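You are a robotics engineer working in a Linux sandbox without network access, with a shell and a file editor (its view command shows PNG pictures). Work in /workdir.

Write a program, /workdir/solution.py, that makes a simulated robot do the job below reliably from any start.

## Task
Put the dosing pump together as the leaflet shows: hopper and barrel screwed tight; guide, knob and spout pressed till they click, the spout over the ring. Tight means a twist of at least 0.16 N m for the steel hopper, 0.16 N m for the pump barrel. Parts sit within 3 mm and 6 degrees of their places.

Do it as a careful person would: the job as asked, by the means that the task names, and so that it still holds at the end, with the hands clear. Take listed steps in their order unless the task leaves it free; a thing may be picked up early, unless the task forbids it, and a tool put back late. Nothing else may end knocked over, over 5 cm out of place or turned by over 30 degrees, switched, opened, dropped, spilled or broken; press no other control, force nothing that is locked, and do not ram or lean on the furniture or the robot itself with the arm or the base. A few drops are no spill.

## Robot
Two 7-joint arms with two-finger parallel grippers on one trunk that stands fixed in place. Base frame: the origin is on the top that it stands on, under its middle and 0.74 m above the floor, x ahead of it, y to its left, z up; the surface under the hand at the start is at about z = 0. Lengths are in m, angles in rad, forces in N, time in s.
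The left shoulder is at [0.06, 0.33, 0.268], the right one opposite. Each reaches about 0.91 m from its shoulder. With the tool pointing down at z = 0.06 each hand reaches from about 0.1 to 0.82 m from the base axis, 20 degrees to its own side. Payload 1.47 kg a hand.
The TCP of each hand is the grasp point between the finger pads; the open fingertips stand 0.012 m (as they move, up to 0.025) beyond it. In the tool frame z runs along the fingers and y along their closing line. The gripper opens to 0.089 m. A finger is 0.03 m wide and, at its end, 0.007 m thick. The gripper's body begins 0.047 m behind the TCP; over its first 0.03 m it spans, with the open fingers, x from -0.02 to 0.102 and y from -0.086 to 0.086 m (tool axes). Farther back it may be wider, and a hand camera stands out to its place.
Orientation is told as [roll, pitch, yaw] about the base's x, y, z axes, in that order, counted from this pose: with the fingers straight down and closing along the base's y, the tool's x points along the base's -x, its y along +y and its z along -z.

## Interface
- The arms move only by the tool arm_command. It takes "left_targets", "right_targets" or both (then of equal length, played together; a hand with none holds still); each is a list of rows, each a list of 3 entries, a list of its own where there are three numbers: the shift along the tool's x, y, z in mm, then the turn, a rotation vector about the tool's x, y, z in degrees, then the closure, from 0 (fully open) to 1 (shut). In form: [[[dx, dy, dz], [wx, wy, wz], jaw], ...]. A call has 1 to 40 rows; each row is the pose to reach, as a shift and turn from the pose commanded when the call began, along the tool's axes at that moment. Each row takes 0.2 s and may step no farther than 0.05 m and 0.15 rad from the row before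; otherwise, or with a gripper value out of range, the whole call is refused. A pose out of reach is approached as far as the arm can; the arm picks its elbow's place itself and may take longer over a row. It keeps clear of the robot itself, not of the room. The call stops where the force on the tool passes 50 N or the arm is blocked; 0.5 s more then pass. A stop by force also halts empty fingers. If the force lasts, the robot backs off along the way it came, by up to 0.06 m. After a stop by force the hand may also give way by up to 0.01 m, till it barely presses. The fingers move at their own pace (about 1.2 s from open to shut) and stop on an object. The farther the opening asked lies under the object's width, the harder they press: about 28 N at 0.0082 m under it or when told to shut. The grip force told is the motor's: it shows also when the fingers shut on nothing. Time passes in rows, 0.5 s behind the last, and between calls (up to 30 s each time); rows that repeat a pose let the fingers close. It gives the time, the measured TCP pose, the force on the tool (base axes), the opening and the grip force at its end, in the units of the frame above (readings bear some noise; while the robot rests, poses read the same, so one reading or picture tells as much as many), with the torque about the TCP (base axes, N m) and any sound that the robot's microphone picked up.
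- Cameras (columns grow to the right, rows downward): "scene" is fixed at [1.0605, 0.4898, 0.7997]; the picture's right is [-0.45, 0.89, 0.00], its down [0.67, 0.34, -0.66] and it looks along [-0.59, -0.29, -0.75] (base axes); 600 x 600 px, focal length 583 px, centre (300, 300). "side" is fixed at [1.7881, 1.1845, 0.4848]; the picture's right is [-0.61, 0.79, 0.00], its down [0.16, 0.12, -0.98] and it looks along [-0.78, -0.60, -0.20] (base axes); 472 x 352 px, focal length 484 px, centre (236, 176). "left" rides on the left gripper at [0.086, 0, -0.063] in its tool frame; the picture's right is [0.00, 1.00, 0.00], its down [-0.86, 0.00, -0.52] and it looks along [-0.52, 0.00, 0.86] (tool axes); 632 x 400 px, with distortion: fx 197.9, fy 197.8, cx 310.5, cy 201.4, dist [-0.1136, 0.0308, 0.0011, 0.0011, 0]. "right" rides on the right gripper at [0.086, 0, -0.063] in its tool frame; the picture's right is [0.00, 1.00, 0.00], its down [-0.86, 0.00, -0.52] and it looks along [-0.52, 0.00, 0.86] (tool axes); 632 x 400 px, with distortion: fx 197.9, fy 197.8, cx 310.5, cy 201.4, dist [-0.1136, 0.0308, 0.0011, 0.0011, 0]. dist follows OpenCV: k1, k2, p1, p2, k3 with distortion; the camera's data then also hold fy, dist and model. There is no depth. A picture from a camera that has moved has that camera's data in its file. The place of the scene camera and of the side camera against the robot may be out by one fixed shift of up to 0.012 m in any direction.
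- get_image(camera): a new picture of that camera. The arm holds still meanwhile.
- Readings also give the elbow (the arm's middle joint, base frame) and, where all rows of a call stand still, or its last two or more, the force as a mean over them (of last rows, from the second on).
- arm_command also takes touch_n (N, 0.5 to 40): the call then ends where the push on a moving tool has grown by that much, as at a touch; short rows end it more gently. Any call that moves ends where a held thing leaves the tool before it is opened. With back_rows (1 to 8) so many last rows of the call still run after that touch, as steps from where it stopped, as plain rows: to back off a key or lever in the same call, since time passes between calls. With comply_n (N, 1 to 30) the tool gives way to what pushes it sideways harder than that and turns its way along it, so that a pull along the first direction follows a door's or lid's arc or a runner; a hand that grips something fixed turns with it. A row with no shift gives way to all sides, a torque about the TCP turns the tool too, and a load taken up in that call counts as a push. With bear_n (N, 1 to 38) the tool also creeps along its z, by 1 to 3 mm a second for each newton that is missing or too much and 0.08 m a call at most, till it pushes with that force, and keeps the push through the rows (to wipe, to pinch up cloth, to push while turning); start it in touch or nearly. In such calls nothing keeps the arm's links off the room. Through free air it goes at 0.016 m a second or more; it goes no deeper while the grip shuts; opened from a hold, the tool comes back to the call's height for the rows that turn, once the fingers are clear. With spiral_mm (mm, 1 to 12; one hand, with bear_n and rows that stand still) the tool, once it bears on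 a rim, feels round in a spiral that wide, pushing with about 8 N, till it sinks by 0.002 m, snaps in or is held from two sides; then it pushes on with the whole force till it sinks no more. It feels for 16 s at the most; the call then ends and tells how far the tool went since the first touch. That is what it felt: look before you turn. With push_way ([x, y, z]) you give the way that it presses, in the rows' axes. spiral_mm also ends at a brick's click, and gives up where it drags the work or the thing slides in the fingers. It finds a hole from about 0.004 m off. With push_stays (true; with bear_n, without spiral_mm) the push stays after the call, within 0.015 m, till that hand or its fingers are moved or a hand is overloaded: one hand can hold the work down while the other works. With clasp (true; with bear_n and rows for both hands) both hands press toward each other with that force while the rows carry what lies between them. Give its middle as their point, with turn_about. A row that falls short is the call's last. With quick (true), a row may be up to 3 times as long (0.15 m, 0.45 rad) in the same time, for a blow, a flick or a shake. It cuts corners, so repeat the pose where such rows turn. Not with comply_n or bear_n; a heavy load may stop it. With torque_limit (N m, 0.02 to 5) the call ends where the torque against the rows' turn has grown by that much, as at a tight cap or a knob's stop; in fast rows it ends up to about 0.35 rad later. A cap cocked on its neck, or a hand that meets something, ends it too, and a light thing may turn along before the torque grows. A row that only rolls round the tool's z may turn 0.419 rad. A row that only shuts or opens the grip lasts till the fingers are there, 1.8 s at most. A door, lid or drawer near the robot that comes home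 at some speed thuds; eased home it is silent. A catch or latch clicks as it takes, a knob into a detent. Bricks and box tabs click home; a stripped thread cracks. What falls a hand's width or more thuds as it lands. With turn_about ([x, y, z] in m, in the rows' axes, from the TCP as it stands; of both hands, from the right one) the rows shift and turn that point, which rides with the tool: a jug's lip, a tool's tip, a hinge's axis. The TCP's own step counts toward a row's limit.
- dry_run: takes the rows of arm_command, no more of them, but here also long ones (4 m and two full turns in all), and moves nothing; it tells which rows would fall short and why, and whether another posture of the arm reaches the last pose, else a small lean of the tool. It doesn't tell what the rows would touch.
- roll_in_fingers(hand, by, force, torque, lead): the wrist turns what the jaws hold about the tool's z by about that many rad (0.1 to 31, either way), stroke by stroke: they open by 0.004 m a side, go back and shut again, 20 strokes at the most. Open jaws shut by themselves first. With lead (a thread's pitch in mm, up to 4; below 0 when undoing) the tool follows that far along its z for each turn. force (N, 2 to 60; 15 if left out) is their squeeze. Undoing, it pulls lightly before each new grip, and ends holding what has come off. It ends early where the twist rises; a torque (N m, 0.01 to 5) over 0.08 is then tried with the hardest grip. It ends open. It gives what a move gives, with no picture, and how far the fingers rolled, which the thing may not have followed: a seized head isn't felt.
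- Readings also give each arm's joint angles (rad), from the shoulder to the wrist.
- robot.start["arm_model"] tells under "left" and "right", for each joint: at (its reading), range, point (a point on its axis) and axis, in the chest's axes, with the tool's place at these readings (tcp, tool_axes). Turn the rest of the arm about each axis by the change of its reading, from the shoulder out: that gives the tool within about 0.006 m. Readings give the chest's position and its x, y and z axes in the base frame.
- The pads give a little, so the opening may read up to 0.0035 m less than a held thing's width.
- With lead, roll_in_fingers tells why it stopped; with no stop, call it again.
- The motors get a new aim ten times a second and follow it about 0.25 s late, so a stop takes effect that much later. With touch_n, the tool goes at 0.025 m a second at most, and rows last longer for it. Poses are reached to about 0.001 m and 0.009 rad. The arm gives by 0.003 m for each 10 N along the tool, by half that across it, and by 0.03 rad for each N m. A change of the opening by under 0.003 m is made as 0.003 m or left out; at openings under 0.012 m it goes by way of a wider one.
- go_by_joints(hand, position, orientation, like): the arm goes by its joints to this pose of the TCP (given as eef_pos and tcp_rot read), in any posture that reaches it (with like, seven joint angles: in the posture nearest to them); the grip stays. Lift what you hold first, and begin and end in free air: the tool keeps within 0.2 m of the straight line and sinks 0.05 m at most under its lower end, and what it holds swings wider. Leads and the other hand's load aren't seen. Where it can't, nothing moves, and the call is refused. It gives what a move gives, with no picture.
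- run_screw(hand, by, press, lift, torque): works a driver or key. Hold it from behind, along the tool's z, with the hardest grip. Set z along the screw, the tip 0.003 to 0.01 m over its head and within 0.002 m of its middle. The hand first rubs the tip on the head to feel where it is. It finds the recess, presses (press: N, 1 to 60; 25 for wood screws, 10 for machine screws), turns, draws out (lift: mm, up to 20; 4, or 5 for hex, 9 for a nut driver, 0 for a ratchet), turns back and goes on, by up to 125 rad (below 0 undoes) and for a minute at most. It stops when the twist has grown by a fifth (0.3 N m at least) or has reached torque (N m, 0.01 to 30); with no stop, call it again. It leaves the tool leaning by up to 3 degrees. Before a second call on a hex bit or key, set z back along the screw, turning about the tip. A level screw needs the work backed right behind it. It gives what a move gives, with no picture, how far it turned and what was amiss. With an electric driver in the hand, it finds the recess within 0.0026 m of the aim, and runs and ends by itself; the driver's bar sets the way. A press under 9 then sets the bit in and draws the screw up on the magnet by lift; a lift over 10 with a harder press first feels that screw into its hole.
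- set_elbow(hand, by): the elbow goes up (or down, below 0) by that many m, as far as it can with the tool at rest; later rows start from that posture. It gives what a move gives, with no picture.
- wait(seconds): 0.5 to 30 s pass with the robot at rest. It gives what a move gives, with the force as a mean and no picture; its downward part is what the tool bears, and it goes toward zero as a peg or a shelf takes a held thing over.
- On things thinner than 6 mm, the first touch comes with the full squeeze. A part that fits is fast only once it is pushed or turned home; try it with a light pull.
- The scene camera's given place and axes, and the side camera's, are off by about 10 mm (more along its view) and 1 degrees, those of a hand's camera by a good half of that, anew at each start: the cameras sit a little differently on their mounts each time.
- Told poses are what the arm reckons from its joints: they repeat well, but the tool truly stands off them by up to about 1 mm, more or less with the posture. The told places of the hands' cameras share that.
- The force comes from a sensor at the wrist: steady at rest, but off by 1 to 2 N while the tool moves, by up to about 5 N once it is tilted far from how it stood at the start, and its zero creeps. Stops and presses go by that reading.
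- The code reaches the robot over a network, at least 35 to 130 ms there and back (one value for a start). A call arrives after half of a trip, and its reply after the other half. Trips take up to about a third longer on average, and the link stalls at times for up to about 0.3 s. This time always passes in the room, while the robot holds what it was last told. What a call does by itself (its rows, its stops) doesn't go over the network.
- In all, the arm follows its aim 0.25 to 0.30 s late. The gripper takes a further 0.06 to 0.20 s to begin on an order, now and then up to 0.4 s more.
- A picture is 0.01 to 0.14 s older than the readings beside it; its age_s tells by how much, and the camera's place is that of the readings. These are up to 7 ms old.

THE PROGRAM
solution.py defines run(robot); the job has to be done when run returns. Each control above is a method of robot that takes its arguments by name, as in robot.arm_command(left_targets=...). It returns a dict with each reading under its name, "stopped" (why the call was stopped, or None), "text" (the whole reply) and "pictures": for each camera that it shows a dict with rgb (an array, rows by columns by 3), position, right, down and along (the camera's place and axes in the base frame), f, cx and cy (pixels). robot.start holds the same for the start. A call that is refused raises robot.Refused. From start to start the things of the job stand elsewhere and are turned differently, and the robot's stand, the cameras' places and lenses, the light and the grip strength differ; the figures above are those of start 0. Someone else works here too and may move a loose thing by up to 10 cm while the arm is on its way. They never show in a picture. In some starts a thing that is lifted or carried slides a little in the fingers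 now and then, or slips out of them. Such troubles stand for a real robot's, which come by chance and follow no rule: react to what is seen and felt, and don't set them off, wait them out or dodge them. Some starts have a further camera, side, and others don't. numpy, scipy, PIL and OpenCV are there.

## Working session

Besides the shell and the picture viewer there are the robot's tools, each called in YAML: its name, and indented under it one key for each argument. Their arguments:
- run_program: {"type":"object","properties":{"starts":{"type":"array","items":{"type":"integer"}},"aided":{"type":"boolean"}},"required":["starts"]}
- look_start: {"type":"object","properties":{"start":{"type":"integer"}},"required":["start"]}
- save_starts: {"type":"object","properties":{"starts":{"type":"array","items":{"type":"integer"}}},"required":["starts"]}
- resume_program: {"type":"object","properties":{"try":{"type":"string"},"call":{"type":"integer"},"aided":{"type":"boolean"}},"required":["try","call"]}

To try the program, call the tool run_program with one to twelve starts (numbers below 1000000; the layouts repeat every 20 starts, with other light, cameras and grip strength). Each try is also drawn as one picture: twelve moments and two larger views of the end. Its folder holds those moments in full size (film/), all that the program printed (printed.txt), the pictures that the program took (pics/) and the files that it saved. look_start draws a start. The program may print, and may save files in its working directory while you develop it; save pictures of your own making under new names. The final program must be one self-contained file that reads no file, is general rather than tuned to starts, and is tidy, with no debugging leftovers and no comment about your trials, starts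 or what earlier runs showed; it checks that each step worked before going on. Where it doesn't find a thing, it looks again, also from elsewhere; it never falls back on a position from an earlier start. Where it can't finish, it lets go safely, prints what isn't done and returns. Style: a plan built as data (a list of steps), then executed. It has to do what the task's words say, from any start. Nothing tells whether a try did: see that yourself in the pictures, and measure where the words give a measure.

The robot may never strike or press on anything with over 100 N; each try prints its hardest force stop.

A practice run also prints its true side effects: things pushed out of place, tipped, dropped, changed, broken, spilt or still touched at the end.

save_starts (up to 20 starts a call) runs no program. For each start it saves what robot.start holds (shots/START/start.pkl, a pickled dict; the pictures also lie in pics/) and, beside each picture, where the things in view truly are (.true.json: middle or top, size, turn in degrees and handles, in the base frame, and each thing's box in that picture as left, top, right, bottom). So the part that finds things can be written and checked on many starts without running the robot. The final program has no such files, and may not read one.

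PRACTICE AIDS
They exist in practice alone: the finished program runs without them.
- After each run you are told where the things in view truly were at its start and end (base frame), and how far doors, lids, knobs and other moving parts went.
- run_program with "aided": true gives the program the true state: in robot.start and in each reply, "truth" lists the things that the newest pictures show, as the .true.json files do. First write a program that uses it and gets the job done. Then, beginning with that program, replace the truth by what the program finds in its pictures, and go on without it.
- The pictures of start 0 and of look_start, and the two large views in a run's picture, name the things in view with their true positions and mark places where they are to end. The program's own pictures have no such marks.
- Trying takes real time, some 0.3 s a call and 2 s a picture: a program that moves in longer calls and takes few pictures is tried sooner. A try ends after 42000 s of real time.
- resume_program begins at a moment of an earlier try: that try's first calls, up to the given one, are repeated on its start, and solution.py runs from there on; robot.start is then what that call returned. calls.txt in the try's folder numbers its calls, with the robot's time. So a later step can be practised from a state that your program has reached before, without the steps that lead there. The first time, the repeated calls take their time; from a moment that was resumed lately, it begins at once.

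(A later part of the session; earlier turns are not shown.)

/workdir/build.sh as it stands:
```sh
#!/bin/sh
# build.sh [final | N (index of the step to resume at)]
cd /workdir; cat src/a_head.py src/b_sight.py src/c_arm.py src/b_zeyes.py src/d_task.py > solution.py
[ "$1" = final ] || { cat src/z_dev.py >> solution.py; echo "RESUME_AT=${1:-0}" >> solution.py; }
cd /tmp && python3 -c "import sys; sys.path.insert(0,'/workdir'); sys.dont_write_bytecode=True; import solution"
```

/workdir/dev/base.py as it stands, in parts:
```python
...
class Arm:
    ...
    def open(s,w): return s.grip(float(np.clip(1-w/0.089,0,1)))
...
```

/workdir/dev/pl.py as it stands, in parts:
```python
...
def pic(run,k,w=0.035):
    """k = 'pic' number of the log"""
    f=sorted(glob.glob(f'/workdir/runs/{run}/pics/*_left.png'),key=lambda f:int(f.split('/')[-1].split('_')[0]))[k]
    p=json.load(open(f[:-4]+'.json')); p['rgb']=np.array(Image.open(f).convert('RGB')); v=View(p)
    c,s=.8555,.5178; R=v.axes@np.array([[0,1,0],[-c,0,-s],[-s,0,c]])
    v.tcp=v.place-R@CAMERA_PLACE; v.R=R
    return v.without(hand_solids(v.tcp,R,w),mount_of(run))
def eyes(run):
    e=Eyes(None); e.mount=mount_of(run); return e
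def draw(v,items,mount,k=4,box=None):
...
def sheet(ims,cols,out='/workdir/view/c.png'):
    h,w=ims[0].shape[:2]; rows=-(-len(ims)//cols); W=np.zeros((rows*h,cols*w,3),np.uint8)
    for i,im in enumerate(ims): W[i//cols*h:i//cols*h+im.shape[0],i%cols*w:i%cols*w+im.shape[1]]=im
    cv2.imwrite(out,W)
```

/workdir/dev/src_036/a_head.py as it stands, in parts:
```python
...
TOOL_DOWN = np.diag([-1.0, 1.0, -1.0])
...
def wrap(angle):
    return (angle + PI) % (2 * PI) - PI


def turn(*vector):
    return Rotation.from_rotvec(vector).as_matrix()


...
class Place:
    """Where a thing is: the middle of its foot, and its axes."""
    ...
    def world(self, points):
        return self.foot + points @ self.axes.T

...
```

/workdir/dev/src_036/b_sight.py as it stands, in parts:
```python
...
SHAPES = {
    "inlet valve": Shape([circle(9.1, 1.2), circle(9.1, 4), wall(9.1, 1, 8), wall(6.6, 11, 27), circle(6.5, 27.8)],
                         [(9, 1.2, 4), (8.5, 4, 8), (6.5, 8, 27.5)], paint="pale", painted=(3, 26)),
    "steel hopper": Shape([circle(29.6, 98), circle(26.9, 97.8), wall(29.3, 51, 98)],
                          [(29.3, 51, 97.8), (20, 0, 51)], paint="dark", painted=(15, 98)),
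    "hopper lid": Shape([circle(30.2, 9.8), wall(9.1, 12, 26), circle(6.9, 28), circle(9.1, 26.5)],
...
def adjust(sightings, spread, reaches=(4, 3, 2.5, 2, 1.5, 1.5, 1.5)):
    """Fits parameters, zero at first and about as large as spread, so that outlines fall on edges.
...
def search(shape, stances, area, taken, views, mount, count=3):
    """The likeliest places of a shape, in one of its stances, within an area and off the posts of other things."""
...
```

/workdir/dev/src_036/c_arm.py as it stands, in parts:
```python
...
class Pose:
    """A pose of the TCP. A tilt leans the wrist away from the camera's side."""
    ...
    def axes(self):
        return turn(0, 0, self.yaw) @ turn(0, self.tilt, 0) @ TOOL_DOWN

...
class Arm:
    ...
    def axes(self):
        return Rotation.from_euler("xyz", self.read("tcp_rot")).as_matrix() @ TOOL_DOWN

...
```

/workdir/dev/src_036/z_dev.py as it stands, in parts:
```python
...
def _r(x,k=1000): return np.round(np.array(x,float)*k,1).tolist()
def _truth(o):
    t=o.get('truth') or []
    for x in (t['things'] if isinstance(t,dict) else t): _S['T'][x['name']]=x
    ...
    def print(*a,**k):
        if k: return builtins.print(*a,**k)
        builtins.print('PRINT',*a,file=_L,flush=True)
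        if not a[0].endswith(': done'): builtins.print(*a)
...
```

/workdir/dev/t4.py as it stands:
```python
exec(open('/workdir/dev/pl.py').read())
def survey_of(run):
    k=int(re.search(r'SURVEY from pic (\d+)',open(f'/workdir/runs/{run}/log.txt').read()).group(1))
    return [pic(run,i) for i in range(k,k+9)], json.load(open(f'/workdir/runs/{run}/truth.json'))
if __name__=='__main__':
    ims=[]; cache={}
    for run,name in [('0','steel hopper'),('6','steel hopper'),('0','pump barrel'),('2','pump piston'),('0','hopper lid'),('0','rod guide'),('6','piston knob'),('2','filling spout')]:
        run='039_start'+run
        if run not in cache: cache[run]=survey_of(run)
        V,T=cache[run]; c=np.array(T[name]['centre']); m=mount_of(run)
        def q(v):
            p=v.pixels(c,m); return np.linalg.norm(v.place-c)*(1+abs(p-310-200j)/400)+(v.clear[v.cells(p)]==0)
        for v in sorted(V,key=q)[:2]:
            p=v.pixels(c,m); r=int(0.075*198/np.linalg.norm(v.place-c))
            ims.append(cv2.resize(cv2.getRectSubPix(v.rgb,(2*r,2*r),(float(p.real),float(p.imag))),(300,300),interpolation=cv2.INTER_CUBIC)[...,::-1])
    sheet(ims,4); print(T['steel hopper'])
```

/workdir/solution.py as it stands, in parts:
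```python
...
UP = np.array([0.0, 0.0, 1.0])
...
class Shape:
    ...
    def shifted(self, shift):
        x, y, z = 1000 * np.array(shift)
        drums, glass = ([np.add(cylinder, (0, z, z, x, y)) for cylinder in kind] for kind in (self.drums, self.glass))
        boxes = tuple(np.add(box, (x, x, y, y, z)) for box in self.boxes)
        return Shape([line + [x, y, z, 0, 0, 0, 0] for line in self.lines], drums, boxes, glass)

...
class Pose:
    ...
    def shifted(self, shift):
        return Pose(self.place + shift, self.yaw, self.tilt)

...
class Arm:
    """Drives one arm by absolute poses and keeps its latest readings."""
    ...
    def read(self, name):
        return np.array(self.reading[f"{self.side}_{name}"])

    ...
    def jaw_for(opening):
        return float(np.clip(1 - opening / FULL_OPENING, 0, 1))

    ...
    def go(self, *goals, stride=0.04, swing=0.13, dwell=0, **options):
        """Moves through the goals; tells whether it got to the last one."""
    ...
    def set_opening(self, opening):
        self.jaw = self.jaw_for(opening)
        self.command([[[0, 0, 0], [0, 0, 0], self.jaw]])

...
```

View /workdir/view/c.png

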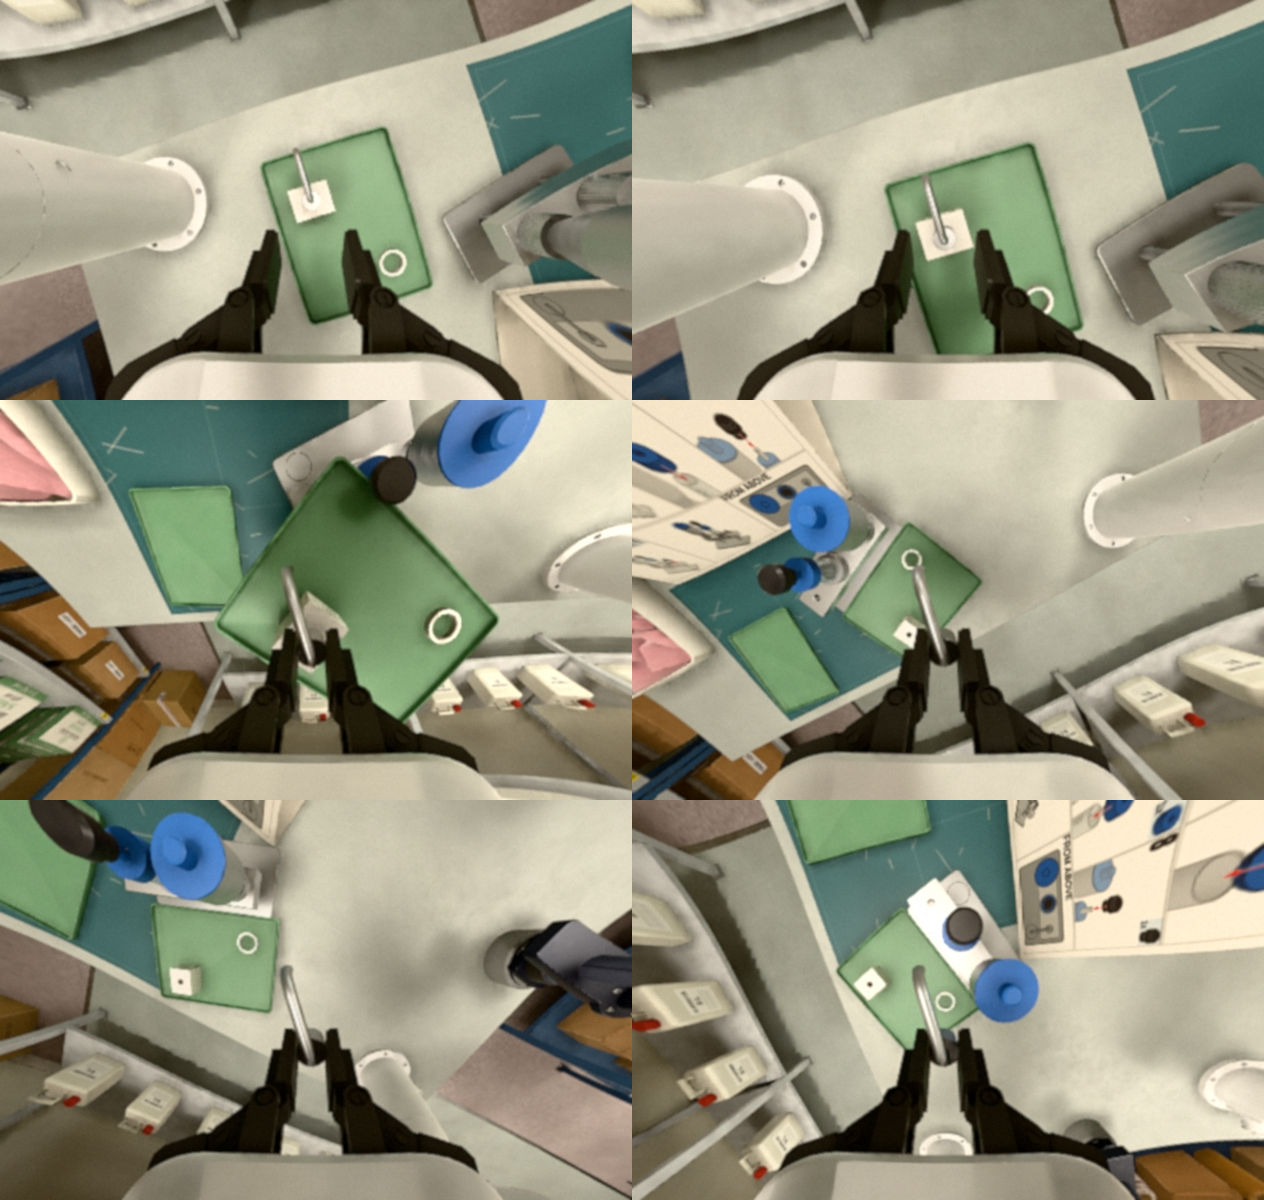

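```bash
cd /workdir
cat > dev/j1.py <<'E'

def run(robot):
    import json
    _truth(robot.start)
    arm=Arm(robot,'left',robot.start); arm.jaw=arm.jaw_for(.04)
    def show(tag):
        o=robot.get_image(camera='left'); _truth(o); s=_S['T']['filling spout']; t=_S['T'].get('washed pump tray',{})
        print(tag,'p',_r(arm.place),np.round(arm.read('tcp_rot'),3).tolist(),'F',_r(arm.force,1),'T',np.round(arm.read('wrist_torque'),2).tolist(),'w%.1f'%(1000*arm.width),'| sp',_r(s['centre']),s['yaw'],s['tilt'],'| tray',_r(t.get('centre',0)),t.get('yaw'),t.get('tilt'))
    show('start')
    arm.set_opening(0); show('shut')
    arm.go(arm.aim,dwell=3); show('rest')
    for i in range(10):
        arm.go(arm.aim.shifted(.003*UP),dwell=3); show('up')
E
./build.sh 7; cat dev/j1.py >> solution.py; grep -h "weight" runs/03[06]_*/log.txt | awk '{print $2}' | paste - - - - - - - - 
```

```text
0.30	2.30	0.90	1.50	0.30	0.10	-0.20	0.40
2.10	0.80	1.20	0.60	0.40	0.30	0.60	0.20
1.90	0.10	1.50	0.40	0.40	0.40	0.90	-0.20
2.60	0.50	1.40	0.70	0.20	0.40	0.30	-0.10
2.20	0.10	0.50	1.00	0.00	0.40	0.40	-0.10
1.80	-0.30	2.30	0.20	1.10	0.60	0.00	0.30
0.30	0.20	2.10	1.10	1.50	0.40	0.30	-0.10
0.50	0.20	1.90	0.50	1.40	0.40	0.50	0.50
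0.50	0.30	2.00	-0.10	1.20	0.70	-0.30	0.40
0.20	0.40	2.20	0.80	1.50	0.50	0.20	0.30
0.60							
```

resume_program:
  try: "040_start60"
  call: 336
  aided: true

```text
start 60: the program ran to its end; ended at 584 s after 25 calls; force stops 0; side effects: filler spout is still touched; picture: runs/041_start60/film.png
truly, at the start (base frame, m): dosing pump base middle [0.517, 0.175, 0.045], turned 13.0 degrees; inlet valve middle [0.754, 0.334, 0.018], turned 174.0 degrees; pump piston middle [0.325, 0.17, 0.056], turned 180.0 degrees; hopper lid middle [0.832, 0.311, 0.018], turned 174.0 degrees; steel hopper middle [0.816, 0.207, 0.053], turned 174.0 degrees; pump barrel middle [0.245, 0.17, 0.042], turned 180.0 degrees; rod guide middle [0.327, 0.235, 0.012], turned 180.0 degrees; piston knob middle [0.327, 0.302, 0.016], turned 180.0 degrees; filling spout middle [0.25, 0.298, 0.052], turned 180.0 degrees; dosing pump leaflet middle [0.645, -0.049, 0.133], turned 170.0 degrees; washed pump tray middle [0.285, 0.23, 0.02], turned 180.0 degrees
truly, at the end (base frame, m): dosing pump base middle [0.516, 0.175, 0.045], turned 13.0 degrees; inlet valve middle [0.452, 0.18, 0.092], turned 151.0 degrees; pump piston middle [0.52, 0.196, 0.13], turned -135.0 degrees; hopper lid middle [0.451, 0.179, 0.183], turned 154.0 degrees; steel hopper middle [0.451, 0.18, 0.127], turned 171.0 degrees; pump barrel middle [0.519, 0.196, 0.116], turned -117.0 degrees; rod guide middle [0.519, 0.196, 0.152], turned -100.0 degrees; piston knob middle [0.52, 0.196, 0.186], turned -159.0 degrees; filling spout middle [0.25, 0.298, 0.083], turned 179.0 degrees; washed pump tray middle [0.285, 0.23, 0.02], turned -180.0 degrees
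start p [245.3, 263.1, 70.3] [0.0, 0.543, -1.854] F [0.3, 0.1, -0.2] T [-0.03, 0.03, 0.01] w40.1 | sp [250.0, 298.0, 52.0] 180.0 1 | tray [285.0, 230.0, 20.0] 180.0 0
shut p [245.4, 263.0, 70.4] [0.0, 0.541, -1.862] F [0.3, 0.4, 0.1] T [-0.08, 0.05, 0.01] w19.2 | sp [249.0, 298.0, 52.0] 179.0 2 | tray [285.0, 230.0, 20.0] -180.0 0
rest p [245.4, 262.9, 70.4] [0.0, 0.541, -1.862] F [0.3, 0.3, 0.2] T [-0.08, 0.06, 0.01] w19.2 | sp [249.0, 298.0, 52.0] 179.0 2 | tray [285.0, 230.0, 20.0] -180.0 0
up p [245.6, 263.4, 73.2] [0.002, 0.541, -1.862] F [0.3, 0.1, -0.6] T [-0.06, 0.03, 0.02] w19.2 | sp [249.0, 298.0, 55.0] 179.0 2 | tray [285.0, 230.0, 20.0] -180.0 0
up p [245.4, 263.4, 76.3] [0.0, 0.541, -1.862] F [0.4, 0.6, -0.5] T [-0.1, 0.06, 0.01] w19.2 | sp [249.0, 298.0, 59.0] 179.0 2 | tray [285.0, 230.0, 20.0] -180.0 0
up p [245.5, 263.2, 80.0] [0.002, 0.541, -1.862] F [0.4, 0.2, -0.7] T [-0.05, 0.03, 0.02] w19.2 | sp [249.0, 298.0, 62.0] 179.0 2 | tray [285.0, 230.0, 20.0] -180.0 0
up p [245.3, 263.6, 83.2] [0.002, 0.541, -1.862] F [0.4, 0.0, -0.7] T [-0.03, 0.03, 0.02] w19.2 | sp [249.0, 299.0, 65.0] 179.0 2 | tray [285.0, 230.0, 20.0] -180.0 0
up p [245.4, 262.5, 85.8] [0.002, 0.541, -1.862] F [0.3, 0.3, -0.7] T [-0.06, 0.02, 0.01] w19.2 | sp [250.0, 298.0, 68.0] 179.0 2 | tray [285.0, 230.0, 20.0] -180.0 0
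up p [245.4, 262.7, 88.5] [0.0, 0.541, -1.862] F [0.4, 0.2, -0.7] T [-0.05, 0.04, 0.02] w19.2 | sp [250.0, 298.0, 70.0] 179.0 2 | tray [285.0, 230.0, 20.0] -180.0 0
up p [245.3, 262.8, 91.7] [0.0, 0.541, -1.864] F [0.5, 0.2, -0.8] T [-0.04, 0.05, 0.02] w19.2 | sp [249.0, 298.0, 74.0] 179.0 2 | tray [285.0, 230.0, 20.0] -180.0 0
up p [245.2, 262.8, 94.8] [0.0, 0.541, -1.864] F [0.6, 0.1, -1.0] T [-0.02, 0.04, 0.03] w19.2 | sp [249.0, 298.0, 77.0] 179.0 2 | tray [285.0, 230.0, 20.0] -180.0 0
up p [245.5, 263.5, 97.9] [0.0, 0.541, -1.864] F [0.3, 0.2, -0.6] T [-0.05, 0.02, 0.02] w19.2 | sp [250.0, 298.0, 80.0] 179.0 2 | tray [285.0, 230.0, 20.0] -180.0 0
up p [245.4, 263.4, 100.8] [0.0, 0.541, -1.864] F [0.4, 0.5, -0.7] T [-0.08, 0.03, 0.01] w19.2 | sp [250.0, 298.0, 83.0] 179.0 2 | tray [285.0, 230.0, 20.0] -180.0 0
```

```bash
cd /workdir && cat > dev/j2.py <<'E'

def run(robot):
    _truth(robot.start); print(robot.start['text'][:900])
    arm=Arm(robot,'left',robot.start); arm.jaw=1.0
    def show(tag):
        o=robot.get_image(camera='left'); _truth(o); s=_S['T']['filling spout']; t=_S['T'].get('washed pump tray',{})
        print(tag,'p',_r(arm.place),np.round(arm.read('tcp_rot'),3).tolist(),'F',_r(arm.force,1),'T',np.round(arm.read('wrist_torque'),2).tolist(),'w%.1f'%(1000*arm.width),'| sp',_r(s['centre']),s['yaw'],s['tilt'],'| tray',_r(t.get('centre',0)),t.get('yaw'),t.get('tilt'))
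    show('start')
    arm.go(arm.aim,dwell=3); show('rest')
    for i in range(5):
        arm.go(arm.aim.shifted(.006*UP),dwell=3); show('up')
E
./build.sh 7; cat dev/j2.py >> solution.py
```

```text
(no output)
```

resume_program:
  try: "040_start60"
  call: 338
  aided: true

```text
start 60: the program ran to its end; ended at 578 s after 13 calls; force stops 0; side effects: filler spout is still touched; picture: runs/042_start60/film.png
truly, at the start (base frame, m): dosing pump base middle [0.517, 0.175, 0.045], turned 13.0 degrees; inlet valve middle [0.754, 0.334, 0.018], turned 174.0 degrees; pump piston middle [0.325, 0.17, 0.056], turned 180.0 degrees; hopper lid middle [0.832, 0.311, 0.018], turned 174.0 degrees; steel hopper middle [0.816, 0.207, 0.053], turned 174.0 degrees; pump barrel middle [0.245, 0.17, 0.042], turned 180.0 degrees; rod guide middle [0.327, 0.235, 0.012], turned 180.0 degrees; piston knob middle [0.327, 0.302, 0.016], turned 180.0 degrees; filling spout middle [0.25, 0.298, 0.052], turned 180.0 degrees; dosing pump leaflet middle [0.645, -0.049, 0.133], turned 170.0 degrees; washed pump tray middle [0.285, 0.23, 0.02], turned 180.0 degrees
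truly, at the end (base frame, m): dosing pump base middle [0.516, 0.175, 0.045], turned 13.0 degrees; pump piston middle [0.52, 0.196, 0.13], turned -135.0 degrees; hopper lid middle [0.451, 0.179, 0.183], turned 154.0 degrees; steel hopper middle [0.451, 0.18, 0.127], turned 171.0 degrees; pump barrel middle [0.519, 0.196, 0.116], turned -117.0 degrees; rod guide middle [0.519, 0.196, 0.152], turned -100.0 degrees; piston knob middle [0.52, 0.196, 0.186], turned -159.0 degrees; filling spout middle [0.25, 0.298, 0.113], turned 178.0 degrees; washed pump tray middle [0.284, 0.231, 0.076], turned 179.0 degrees
clock: 568.9
left_eef_pos: [0.2449, 0.2626, 0.1006]
left_tcp_rot: [-0.002, 0.541, -1.864]
left_contact_force: [0.3, 0.2, -2.7]
left_mean force: [0.22, 0.46, -2.48]
left_wrist_torque: [0.0, 0.09, 0.01]
left_grip_width: 0.0187
left_finger_force: 28.3
left_joint angles: [0.819, -0.581, 0.017, 2.979, -0.508, 1.098, 2.426]
left_elbow: [-0.0209, 0.415, 0.542]
right_eef_pos: [0.3298, -0.3997, 0.4498]
right_tcp_rot: [-0.002, 0.002, -0.002]
right_contact_force: [-0.8, -0.6, 0.0]
right_mean force: [-0.7, -0.76, 0.15]
right_wrist_torque: [0.09, -0.11, -0.01]
right_grip_width: 0.0888
right_finger_force: 0.1
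right_joint angles: [0.693, -0.717, -0.492, 1.888, -0.335, 1.892, -2.939]
right_elbow: [-0.0452, -0.4498, 0.5188]
left joints allow a turn about the tool's z of: [6.109, -1.047]
chest position: [-0.0001, 0.0002, 0.2679]
chest axes: [[1.0, 0.0, 0.0], [0.0, 1.0, 0.0], [0.0, 0.0, 1.0]]
start p [244.9, 262.6, 100.6] [-0.002, 0.541, -1.864] F [0.3, 0.2, -2.7] T [0.0, 0.09, 0.01] w18.7 | sp [249.0, 298.0, 83.0] 178.0 1 | tray [283.0, 231.0, 47.0] 179.0 3
rest p [244.9, 262.7, 100.6] [-0.002, 0.541, -1.864] F [0.5, 0.4, -2.5] T [-0.04, 0.12, 0.02] w18.7 | sp [249.0, 298.0, 83.0] 178.0 1 | tray [283.0, 231.0, 47.0] 179.0 3
up p [245.8, 263.0, 106.5] [-0.002, 0.541, -1.866] F [0.3, 0.2, -2.7] T [-0.01, 0.08, 0.0] w18.7 | sp [250.0, 298.0, 89.0] 178.0 1 | tray [284.0, 231.0, 53.0] 179.0 3
up p [245.6, 263.3, 111.9] [-0.002, 0.541, -1.864] F [0.4, 0.2, -2.9] T [0.0, 0.1, 0.02] w18.7 | sp [250.0, 298.0, 94.0] 178.0 1 | tray [284.0, 231.0, 58.0] 179.0 3
up p [245.4, 263.2, 118.2] [-0.002, 0.541, -1.866] F [0.4, 0.0, -2.7] T [0.01, 0.1, 0.02] w18.7 | sp [250.0, 298.0, 101.0] 178.0 1 | tray [284.0, 231.0, 64.0] 179.0 3
up p [245.7, 263.4, 124.4] [-0.003, 0.541, -1.866] F [0.3, 0.2, -2.8] T [0.0, 0.08, 0.01] w18.7 | sp [250.0, 298.0, 107.0] 178.0 1 | tray [284.0, 231.0, 70.0] 179.0 3
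up p [245.5, 263.0, 130.3] [0.007, 0.541, -1.86] F [0.5, 0.2, -2.8] T [0.0, 0.11, 0.03] w18.7 | sp [250.0, 298.0, 113.0] 178.0 2 | tray [284.0, 231.0, 76.0] 179.0 3
```

```bash
cd /workdir && cat > dev/j3.py <<'E'

def run(robot):
    _truth(robot.start)
    arm=Arm(robot,'left',robot.start); arm.jaw=1.0
    o=robot.get_image(camera='left'); _truth(o)
    print('p',_r(arm.place),np.round(arm.read('tcp_rot'),3).tolist(),'F',_r(arm.force,1),'w%.1f'%(1000*arm.width))
    for n in ('filling spout','dosing pump base','washed pump tray'): print(_S['T'][n])
E
./build.sh 7; cat dev/j3.py >> solution.py
```

```text
(no output)
```

resume_program:
  try: "040_start60"
  call: 371
  aided: true

```text
start 60: the program ran to its end; ended at 650 s after 1 calls; force stops 0; side effects: filler spout is still touched; picture: runs/043_start60/film.png
truly, at the start (base frame, m): dosing pump base middle [0.517, 0.175, 0.045], turned 13.0 degrees; inlet valve middle [0.754, 0.334, 0.018], turned 174.0 degrees; pump piston middle [0.325, 0.17, 0.056], turned 180.0 degrees; hopper lid middle [0.832, 0.311, 0.018], turned 174.0 degrees; steel hopper middle [0.816, 0.207, 0.053], turned 174.0 degrees; pump barrel middle [0.245, 0.17, 0.042], turned 180.0 degrees; rod guide middle [0.327, 0.235, 0.012], turned 180.0 degrees; piston knob middle [0.327, 0.302, 0.016], turned 180.0 degrees; filling spout middle [0.25, 0.298, 0.052], turned 180.0 degrees; dosing pump leaflet middle [0.645, -0.049, 0.133], turned 170.0 degrees; washed pump tray middle [0.285, 0.23, 0.02], turned 180.0 degrees
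truly, at the end (base frame, m): dosing pump base middle [0.517, 0.157, 0.045], turned 20.0 degrees; pump piston middle [0.518, 0.179, 0.13], turned -107.0 degrees; hopper lid middle [0.452, 0.154, 0.183], turned 161.0 degrees; steel hopper middle [0.452, 0.154, 0.127], turned 177.0 degrees; pump barrel middle [0.518, 0.178, 0.116], turned -111.0 degrees; rod guide middle [0.518, 0.178, 0.152], turned -95.0 degrees; piston knob middle [0.518, 0.179, 0.186], turned -131.0 degrees; filling spout middle [0.578, 0.179, 0.109], turned 18.0 degrees; washed pump tray middle [0.462, 0.283, 0.024], turned 111.0 degrees; washed hopper tray middle [0.792, 0.265, 0.006], turned 174.0 degrees; dosing pump leaflet middle [0.647, -0.054, 0.133], turned 171.0 degrees
p [571.0, 211.4, 123.5] [0.0, 0.534, 1.628] F [0.2, 0.7, 0.1] w18.7
{'name': 'filling spout', 'centre': [0.578, 0.179, 0.109], 'size': [0.019, 0.065, 0.054], 'yaw': 18.0, 'tilt': 11, 'foot_top_z': [0.076, 0.141]}
{'name': 'dosing pump base', 'centre': [0.517, 0.157, 0.045], 'size': [0.2, 0.11, 0.09], 'yaw': 20.0, 'tilt': 0, 'foot_top_z': [0.0, 0.09]}
{'name': 'washed pump tray', 'centre': [0.462, 0.283, 0.024], 'size': [0.17, 0.22, 0.039], 'yaw': 111.0, 'tilt': 3, 'foot_top_z': [0.0, 0.047]}
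```

```bash
cd /workdir
for d in runs/02[789]_* runs/03[056]_*; do [ -f $d/log.txt ] && echo $(basename $d) $(ls $d/pics 2>/dev/null | wc -l) $(sed -n '/attempt filling/,$p' $d/log.txt | grep -E "grip tilt|weight|RIM|DOWN" | sed -E 's/.*grip tilt ([-.0-9]+) ([-.0-9]{4}).*/g\1,\2/; s/.*weight ([-.0-9]+).*/w\1/; s/.*(RIM|DOWN).* y([-0-9.]+) t([0-9]+).*/\1:t\3/' | tr '\n' ' '); done; sed -n '/attempt filling/,$p' runs/036_start43/log.txt | cut -c1-230 | head -40
```

```text
027_start14 122 g-0.46,-1.8 w0.80 DOWN:t1
027_start15 122 g0.54,1.42 w0.50 DOWN:t1
027_start2 122 g0.62,1.27 w1.10 DOWN:t1
027_start3 118 g0.54,1.42 w0.80 RIM:t1 DOWN:t1
027_start6 120 g-0.46,-1.8 w0.80 DOWN:t1
027_start7 122 g0.54,1.27 w0.60 RIM:t1 RIM:t1 RIM:t1 RIM:t1 DOWN:t1
028_start20 120 g0.54,1.42 w0.60 RIM:t2 RIM:t2 RIM:t2 DOWN:t2
028_start21 122 g-0.54,-1.7 w0.90 RIM:t1 RIM:t1 RIM:t1 RIM:t1 RIM:t1 DOWN:t1
028_start24 126 g0.62,1.27 w0.60 RIM:t2 DOWN:t3
028_start25 118 g-0.46,-1.8 w0.70 DOWN:t1
028_start28 116 g-0.62,-1.7 w0.50 DOWN:t3
028_start30 116 g0.46,1.27 w0.30 DOWN:t1
028_start31 138 g-0.46,-1.8 w0.30 DOWN:t2
029_start25 116 g-0.46,-1.8 w0.70 DOWN:t1
029_start32 128 g-0.54,-1.7 w0.50 RIM:t4 RIM:t4 RIM:t4 RIM:t4 RIM:t4 RIM:t4 RIM:t4 RIM:t4 RIM:t4 RIM:t4 RIM:t4 RIM:t5 RIM:t4 RIM:t4 RIM:t4 RIM:t4 DOWN:t4
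029_start33 138 g-0.46,-1.8 w0.50 DOWN:t1
029_start36 118 g0.54,1.42 w0.60 DOWN:t1
029_start37 126
029_start38 124 g0.62,1.27 w0.60 RIM:t2 RIM:t3 DOWN:t3
029_start39 116 g0.54,1.42 w0.80 DOWN:t1
030_start37 132 g0.54,1.42 g0.54,1.42 g0.54,1.42 g0.54,1.42 g0.54,1.42
030_start40 122 g0.54,1.42 w0.60 DOWN:t1
030_start41 128 g-0.54,-1.7 w0.90 RIM:t3 RIM:t3 DOWN:t3
035_start37 150 g0.54,1.42 w0.50 RIM:t2 RIM:t1 RIM:t1 DOWN:t1
036_start42 120 g0.54,1.27 w0.30 RIM:t2 RIM:t1 RIM:t2 DOWN:t2
036_start43 118 g0.54,1.42 w0.40 RIM:t5 RIM:t3 DOWN:t3
036_start44 96
036_start45 118 g-0.46,-1.8 w0.30 RIM:t1 RIM:t1 DOWN:t1
036_start46 124 g-0.46,-1.8 w0.50 RIM:t2 RIM:t2 DOWN:t1
036_start48 120 g-0.62,-1.7 w0.50 RIM:t4 RIM:t4 DOWN:t3
036_start51 132 g-0.46,-1.8 w0.20 RIM:t5 RIM:t5 RIM:t5 RIM:t5 RIM:t5 RIM:t4 DOWN:t4
036_start54 126 g-0.46,-1.8 w0.60 DOWN:t1
#330 attempt filling spout
    grip tilt 0.54 1.4207963267948966 swivel 1.75
    elbow [-0.02, 0.4, 0.54] [0.8, -0.56, 0.11, 2.8, -0.35, 1.28, 2.45]
     follow 1 [250.1, 274.6, 24.5] y-179.4 share 0.45
    spot filling spout pic 49 moved 2.7 TRUE [250.0, 298.0] y-180.0 t1 z[24.0, 80.0]
     follow 1 [250.1, 274.5, 24.5] y179.5 share 0.55
     follow 2 [250.2, 274.5, 24.5] y179.7 share 0.53
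    spot filling spout pic 50 moved 1.1 TRUE [250.0, 298.0] y-180.0 t1 z[24.0, 80.0]
#336 take 
   #342 t590 touch_=6 p [247.6, 263.4, 69.6] rot [0.0, 0.55, -1.72] F [0.1, -0.3, -0.1] Tz 0.01 w40.1   
    weight 0.40 TRUE [250.0, 298.0] y179.0 t1 z[54.0, 109.0]
#344 carry 
     follow 1 [539.8, 261.2, 0.0] y79.9 share 0.61
    spot pump base pic 51 moved 0.3 TRUE [539.0, 261.0] y80.0 t0 z[0.0, 90.0]
     follow 1 [539.3, 261.5, 0.0] y79.8 share 0.57
     follow 2 [539.5, 261.5, 0.0] y80.1 share 0.56
    spot pump base pic 52 moved 0.6 TRUE [539.0, 261.0] y80.0 t0 z[0.0, 90.0]
#353 lower 
   #354 t610 touch_=3 p [520.4, 333.6, 122.9] rot [-0.0, 0.54, 2.82] F [0.6, 0.2, 0.1] Tz -0.01 w18.7 foot [531.2, 330.1, 77.6] w 15 (left hand): the force on the to 
    RIM filling spout [531.2, 330.1, 77.6] seat [531.2, 330.0, 65.0] TRUE [554.0, 326.0] y81.0 t5 z[73.0, 133.0]
     follow 1 [539.1, 261.5, 0.0] y79.9 share 0.56
     follow 3 [539.4, 261.5, 0.0] y80.1 share 0.55
    spot pump base pic 53 moved 0.1 TRUE [539.0, 261.0] y80.0 t0 z[0.0, 90.0]
   #360 t619 touch_=3 p [521.2, 333.2, 121.2] rot [0.0, 0.55, 2.82] F [0.4, 0.2, -0.3] Tz 0.02 w18.7 foot [532.2, 329.4, 75.9] w 13 (left hand): the force on the to 
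    RIM filling spout [532.2, 329.4, 75.9] seat [531.0, 330.0, 65.0] TRUE [554.0, 325.0] y81.0 t3 z[74.0, 131.0]
   #364 t626 touch_=3 p [521.2, 333.2, 111.5] rot [0.0, 0.54, 2.82] F [-1.7, 1.4, -0.7] Tz -0.01 w18.7 foot [532.0, 329.6, 66.2] w 21 (left hand): the force on the to 
    DOWN filling spout [532.0, 329.6, 66.2] seat [531.0, 330.0, 65.0] TRUE [555.0, 326.0] y82.0 t3 z[64.0, 121.0]
#366 press 
#366 inspect 
     follow 1 [539.8, 261.4, 0.0] y79.9 share 0.63
    spot pump base pic 54 moved 0.7 TRUE [539.0, 261.0] y80.0 t0 z[0.0, 90.0]
     swing -0.2 share 0.39 TRUE [554.0, 325.0] y80.0 t2 z[64.0, 120.0]
   #376 t642 touch_=4 p [518.5, 332.1, 127.3] rot [0.0, 0.59, 2.96] F [0.8, 0.5, 0.0] Tz -0.01 w6.5  w 2 (left hand): the force on the too 
   #377 t644 bear_n=10 comply=2 p [519.3, 332.5, 126.1] rot [0.0, 0.6, 2.97] F [-0.5, -0.2, 11.4] Tz 0.00 w6.5   
   #378 t646 bear_n=18 comply=2 p [517.5, 332.5, 124.0] rot [0.0, 0.62, 2.96] F [-6.4, 0.4, 7.7] Tz -0.04 w6.5  w 6 (left hand): the force on the too ['heard: snap', 'stops so far: 1, the hardest at 56 N']
#381 inspect 
     follow 1 [539.7, 261.4, 0.0] y79.8 share 0.66
    spot pump base pic 55 moved 0.2 TRUE [539.0, 261.0] y80.0 t0 z[0.0, 90.0]
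     swing 0.0 share 0.38 TRUE [554.0, 325.0] y80.0 t0 z[64.0, 118.0]
PRINT filling spout: done
```

```bash
cd /workdir && cat > dev/u1.py <<'E'
"""offline: in-hand pose of the spout"""
exec(open('/workdir/dev/pl.py').read())
def cases():
    for d in sorted(glob.glob('/workdir/runs/0[23]*')):
        run=d.split('/')[-1]
        if run[:3] not in ('027','028','029','030','035','036'): continue
        try: L=open(d+'/log.txt').read().split('attempt filling spout')[1]
        except Exception: continue
        if ' lower ' not in L: continue
        g=re.findall(r'grip tilt ([-.\d]+) ([-.\d]+)',L)[-1]; tilt,facing=map(float,g)
        pre,post=L.split(' lower ',1); post=post.split(' press ')[0]
        m=re.search(r'p (\[.*?\]) rot (\[.*?\]).*foot (\[.*?\])',post); p,rot,foot=[np.array(eval(x)) for x in m.groups()]
        R=Rotation.from_euler('xyz',rot).as_matrix()@TOOL_DOWN; f=R.T@(foot-p)/1000
        k=int(re.findall(r'pic (\d+)',pre)[-1]); items=[]; 
        for line in post.split('\n'):
            m=re.search(r'spot pump base pic (\d+)',line)
            if m: k=int(m.group(1))
            m=re.search(r'(RIM|DOWN).*TRUE (\[.*?\]) y([-\d.]+) t(\d+) z(\[.*?\])',line)
            if m and k not in [i[0] for i in items]: items.append((k,float(m.group(3)),int(m.group(4))))
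        yield run,tilt,facing,f,items
def place_in(v,tilt,facing,f):
    return Place(v.tcp+v.R@f, v.R@Pose(UP,facing,tilt).axes.T)
def swung(p,v,x):
    pivot=p.world(np.array([0,0,.024])); Rr=turn(*(p.axes[:,0]*x[0]))@turn(*(p.axes[:,2]*x[1]))
    return Place(pivot+Rr@(p.foot-pivot)+p.axes@np.array([x[2],x[3],x[4]]),Rr@p.axes)
if __name__=='__main__':
  ims=[]
  for run,tilt,facing,f,items in cases():
    e=eyes(run); out=[]
    for k,yaw,t in items[:1]+items[1:][-1:]:
        v=pic(run,k,.0187); p=place_in(v,tilt,facing,f); sh=SHAPES['filling spout']; fits=[]
        for a in (0,.07,.14):
            for b in (-.1,0,.1):
                x0=np.array([a,b,0,0,0]); x,s=adjust(lambda x:[(v,sh,swung(p,v,x0+x),e.mount)],(.06,.08,.0003,.0003,.0003),reaches=(3,2.5,2,1.5,1.5)); fits.append((s-.1*abs((x0+x)[0]),x0+x))
        s,x=max(fits,key=itemgetter(0)); q=swung(p,v,x)
        out.append('pitch %4.1f (t%d) dyaw %4.1f s%.2f'%(np.degrees(x[0]),t,np.degrees(wrap(q.yaw-np.radians(yaw))),s))
        if t>=4 or len(ims)<4: ims.append(draw(v,[(sh,q)],e.mount,3,400))
    print(run,tilt,'%.2f'%facing,' | '.join(out))
  sheet(ims[:12],4)
E
python3 dev/u1.py
```

```text
027_start14 -0.46 -1.87 pitch  0.6 (t1) dyaw  1.8 s0.57
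027_start15 0.54 1.42 pitch  3.4 (t1) dyaw  0.1 s0.49
027_start2 0.62 1.27 pitch  5.6 (t1) dyaw  0.2 s0.52
027_start3 0.54 1.42 pitch  2.0 (t1) dyaw -0.4 s0.42 | pitch  0.2 (t1) dyaw -0.6 s0.45
027_start6 -0.46 -1.87 pitch  0.5 (t1) dyaw -0.2 s0.49
027_start7 0.54 1.27 pitch  5.8 (t1) dyaw  0.4 s0.55 | pitch  4.5 (t1) dyaw  0.1 s0.58
028_start20 0.54 1.42 pitch  1.3 (t2) dyaw  0.4 s0.48 | pitch  0.0 (t2) dyaw  0.1 s0.44
028_start21 -0.54 -1.72 pitch  9.9 (t1) dyaw -6.1 s0.50 | pitch 17.3 (t1) dyaw -4.9 s0.59
028_start24 0.62 1.27 pitch  7.1 (t2) dyaw -1.6 s0.48 | pitch  7.3 (t3) dyaw -0.8 s0.50
028_start25 -0.46 -1.87 pitch  5.4 (t1) dyaw -7.1 s0.45
028_start28 -0.62 -1.72 pitch  3.5 (t3) dyaw -9.8 s0.56
028_start30 0.46 1.27 pitch  0.7 (t1) dyaw -0.6 s0.40
028_start31 -0.46 -1.87 pitch  0.8 (t2) dyaw -0.6 s0.43
029_start25 -0.46 -1.87 pitch  4.7 (t1) dyaw -6.1 s0.47
029_start32 -0.54 -1.72 pitch  4.4 (t4) dyaw -0.2 s0.52 | pitch  4.3 (t4) dyaw  0.7 s0.50
029_start33 -0.46 -1.87 pitch  3.7 (t1) dyaw -6.5 s0.65
029_start36 0.54 1.42 pitch  0.8 (t1) dyaw -0.9 s0.44
029_start38 0.62 1.27 pitch -0.1 (t2) dyaw  1.6 s0.39 | pitch  0.6 (t3) dyaw -1.3 s0.43
029_start39 0.54 1.42 pitch  0.6 (t1) dyaw  0.2 s0.51
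030_start40 0.54 1.42 pitch  1.5 (t1) dyaw  0.4 s0.46
030_start41 -0.54 -1.72 pitch  6.4 (t3) dyaw -5.9 s0.51 | pitch  8.7 (t3) dyaw -6.3 s0.55
035_start37 0.54 1.42 pitch -1.4 (t2) dyaw  1.0 s0.52 | pitch -1.4 (t1) dyaw  0.8 s0.11
036_start42 0.54 1.27 pitch  3.2 (t2) dyaw  0.8 s0.43 | pitch  3.9 (t1) dyaw  0.3 s0.44
036_start43 0.54 1.42 pitch  6.0 (t5) dyaw -0.3 s0.51 | pitch  5.4 (t3) dyaw -0.1 s0.50
036_start45 -0.46 -1.87 pitch -0.2 (t1) dyaw -9.1 s0.38 | pitch -0.2 (t1) dyaw -9.2 s0.37
036_start46 -0.46 -1.87 pitch  2.6 (t2) dyaw -4.8 s0.42 | pitch  1.6 (t2) dyaw  1.1 s0.46
036_start48 -0.62 -1.72 pitch  4.9 (t4) dyaw  1.1 s0.49 | pitch  7.7 (t4) dyaw -5.8 s0.48
036_start51 -0.46 -1.87 pitch  2.9 (t5) dyaw  4.2 s0.58 | pitch  3.3 (t4) dyaw -0.0 s0.50
036_start54 -0.46 -1.87 pitch -0.3 (t1) dyaw  1.0 s0.46
```

View /workdir/view/c.png

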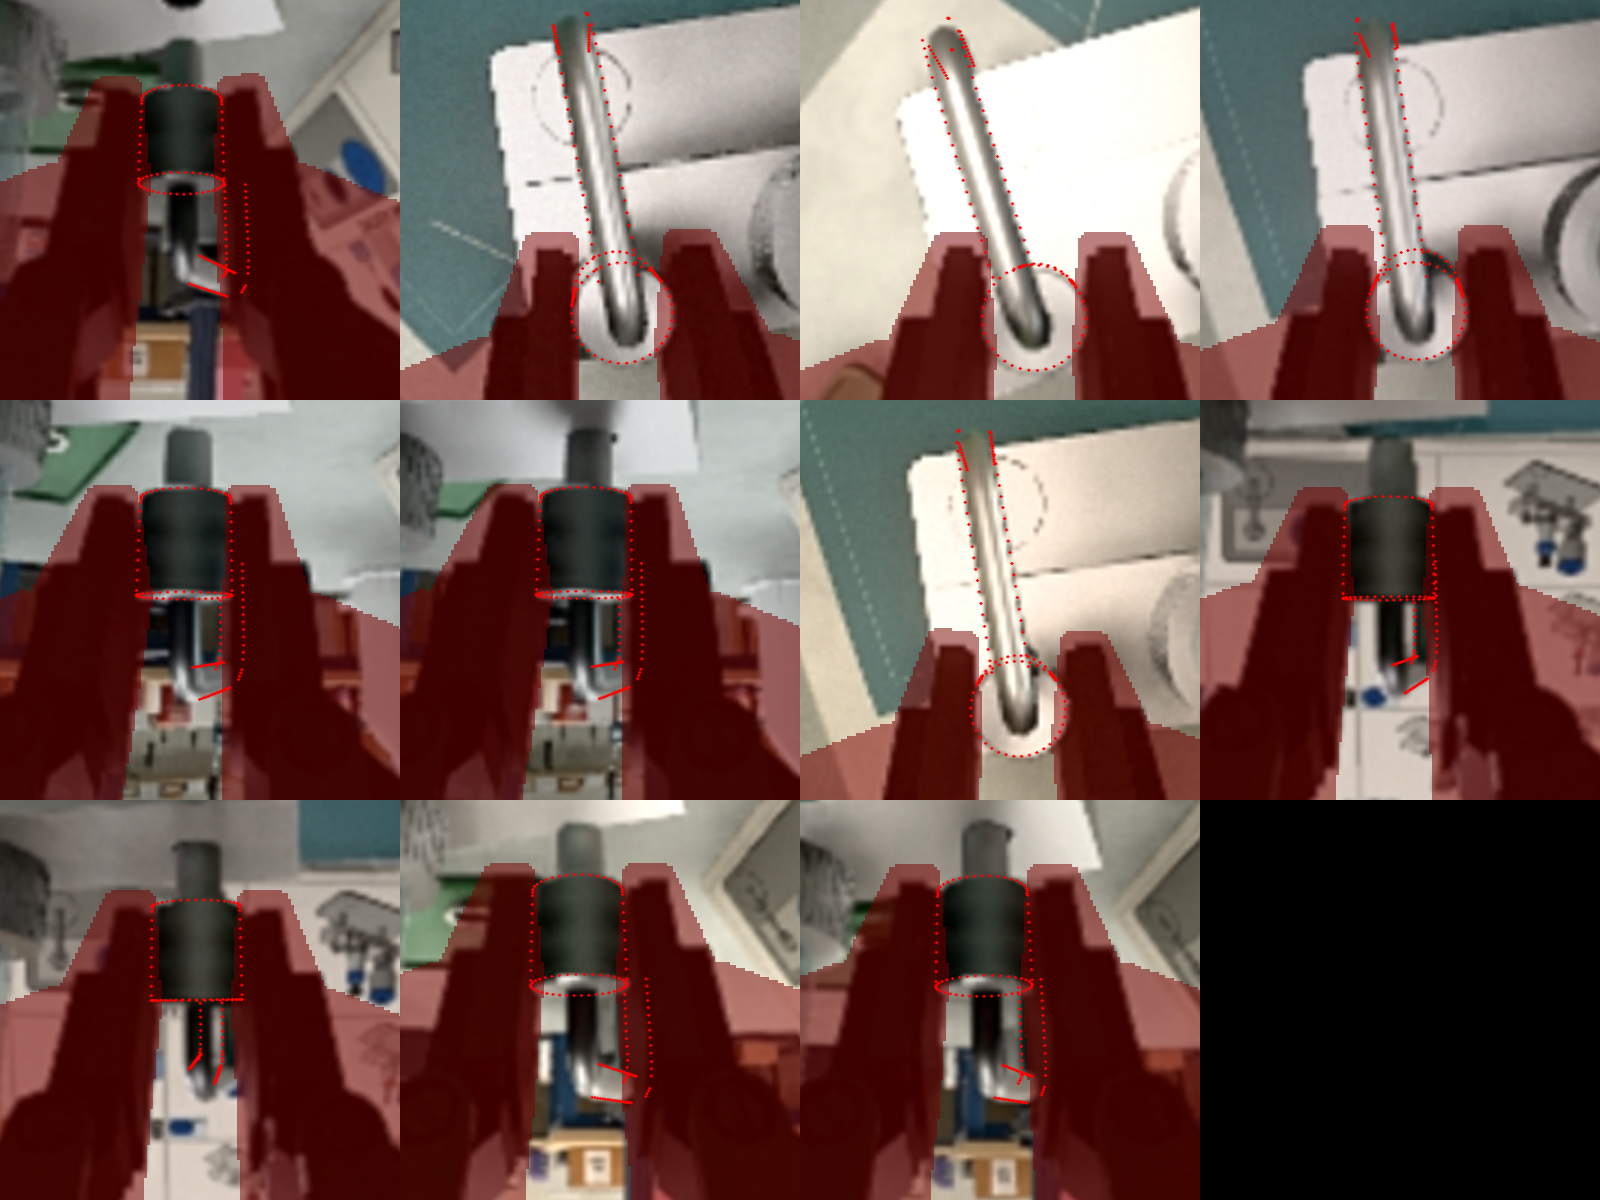

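```bash
cd /workdir
python3 dev/t4.py; grep -h "^END" runs/039_start{0,2,6,8,17}/log.txt | sed 's/END //; s/TRUE//' | sort | cut -c1-90
```

```text
{'name': 'steel hopper', 'centre': [0.735, 0.186, 0.053], 'size': [0.059, 0.059, 0.098], 'yaw': -174.0, 'tilt': 0, 'foot_top_z': [0.004, 0.102]}
filling spout  [221.0, 223.0] y-36.0 t90 z[3.0, 31.0]
filling spout  [311.0, 132.0] y142.0 t85 z[-2.0, 28.0]
filling spout  [313.0, 277.0] y-64.0 t90 z[-3.0, 24.0]
filling spout  [340.0, 235.0] y92.0 t90 z[-3.0, 24.0]
filling spout  [493.0, 240.0] y-142.0 t92 z[1.0, 29.0]
hopper lid  [280.0, 272.0] y-108.0 t35 z[-5.0, 64.0]
hopper lid  [439.0, 252.0] y-108.0 t180 z[0.0, 28.0]
hopper lid  [728.0, 272.0] y120.0 t180 z[4.0, 32.0]
hopper lid  [733.0, 297.0] y-175.0 t0 z[4.0, 32.0]
hopper lid  [772.0, 283.0] y-169.0 t0 z[4.0, 32.0]
inlet valve  [624.0, 180.0] y169.0 t97 z[-6.0, 23.0]
inlet valve  [625.0, 296.0] y-174.0 t0 z[4.0, 32.0]
inlet valve  [710.0, 295.0] y-162.0 t0 z[4.0, 32.0]
inlet valve  [777.0, 341.0] y-107.0 t97 z[-2.0, 26.0]
inlet valve  [786.0, 123.0] y-61.0 t97 z[-3.0, 20.0]
piston knob  [272.0, 306.0] y177.0 t0 z[4.0, 28.0]
piston knob  [297.0, 306.0] y-179.0 t0 z[4.0, 28.0]
piston knob  [358.0, 334.0] y109.0 t180 z[11.0, 35.0]
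piston knob  [364.0, 370.0] y171.0 t70 z[-8.0, 37.0]
piston knob  [416.0, 414.0] y145.0 t180 z[0.0, 24.0]
pump barrel  [235.0, 20.0] y179.0 t96 z[-8.0, 48.0]
pump barrel  [245.0, 170.0] y-177.0 t0 z[4.0, 79.0]
pump barrel  [278.0, 17.0] y167.0 t96 z[-14.0, 54.0]
pump barrel  [322.0, 158.0] y-140.0 t15 z[2.0, 90.0]
pump barrel  [491.0, 263.0] y151.0 t0 z[0.0, 75.0]
pump piston  [274.0, 170.0] y168.0 t0 z[4.0, 108.0]
pump piston  [322.0, 162.0] y153.0 t11 z[3.0, 111.0]
pump piston  [361.0, 200.0] y127.0 t91 z[-2.0, 35.0]
pump piston  [392.0, 220.0] y124.0 t98 z[-10.0, 35.0]
pump piston  [568.0, 339.0] y-157.0 t100 z[-9.0, 36.0]
rod guide  [274.0, 224.0] y-177.0 t0 z[4.0, 19.0]
rod guide  [350.0, 231.0] y-165.0 t12 z[3.0, 27.0]
rod guide  [390.0, 151.0] y83.0 t180 z[0.0, 15.0]
rod guide  [393.0, 240.0] y170.0 t0 z[0.0, 15.0]
rod guide  [425.0, 189.0] y147.0 t180 z[0.0, 15.0]
steel hopper  [417.0, 232.0] y-172.0 t0 z[78.0, 176.0]
steel hopper  [571.0, 265.0] y137.0 t87 z[-9.0, 68.0]
steel hopper  [705.0, 227.0] y-155.0 t79 z[-12.0, 78.0]
steel hopper  [735.0, 186.0] y-174.0 t0 z[4.0, 102.0]
steel hopper  [763.0, 181.0] y-156.0 t78 z[-13.0, 79.0]
```

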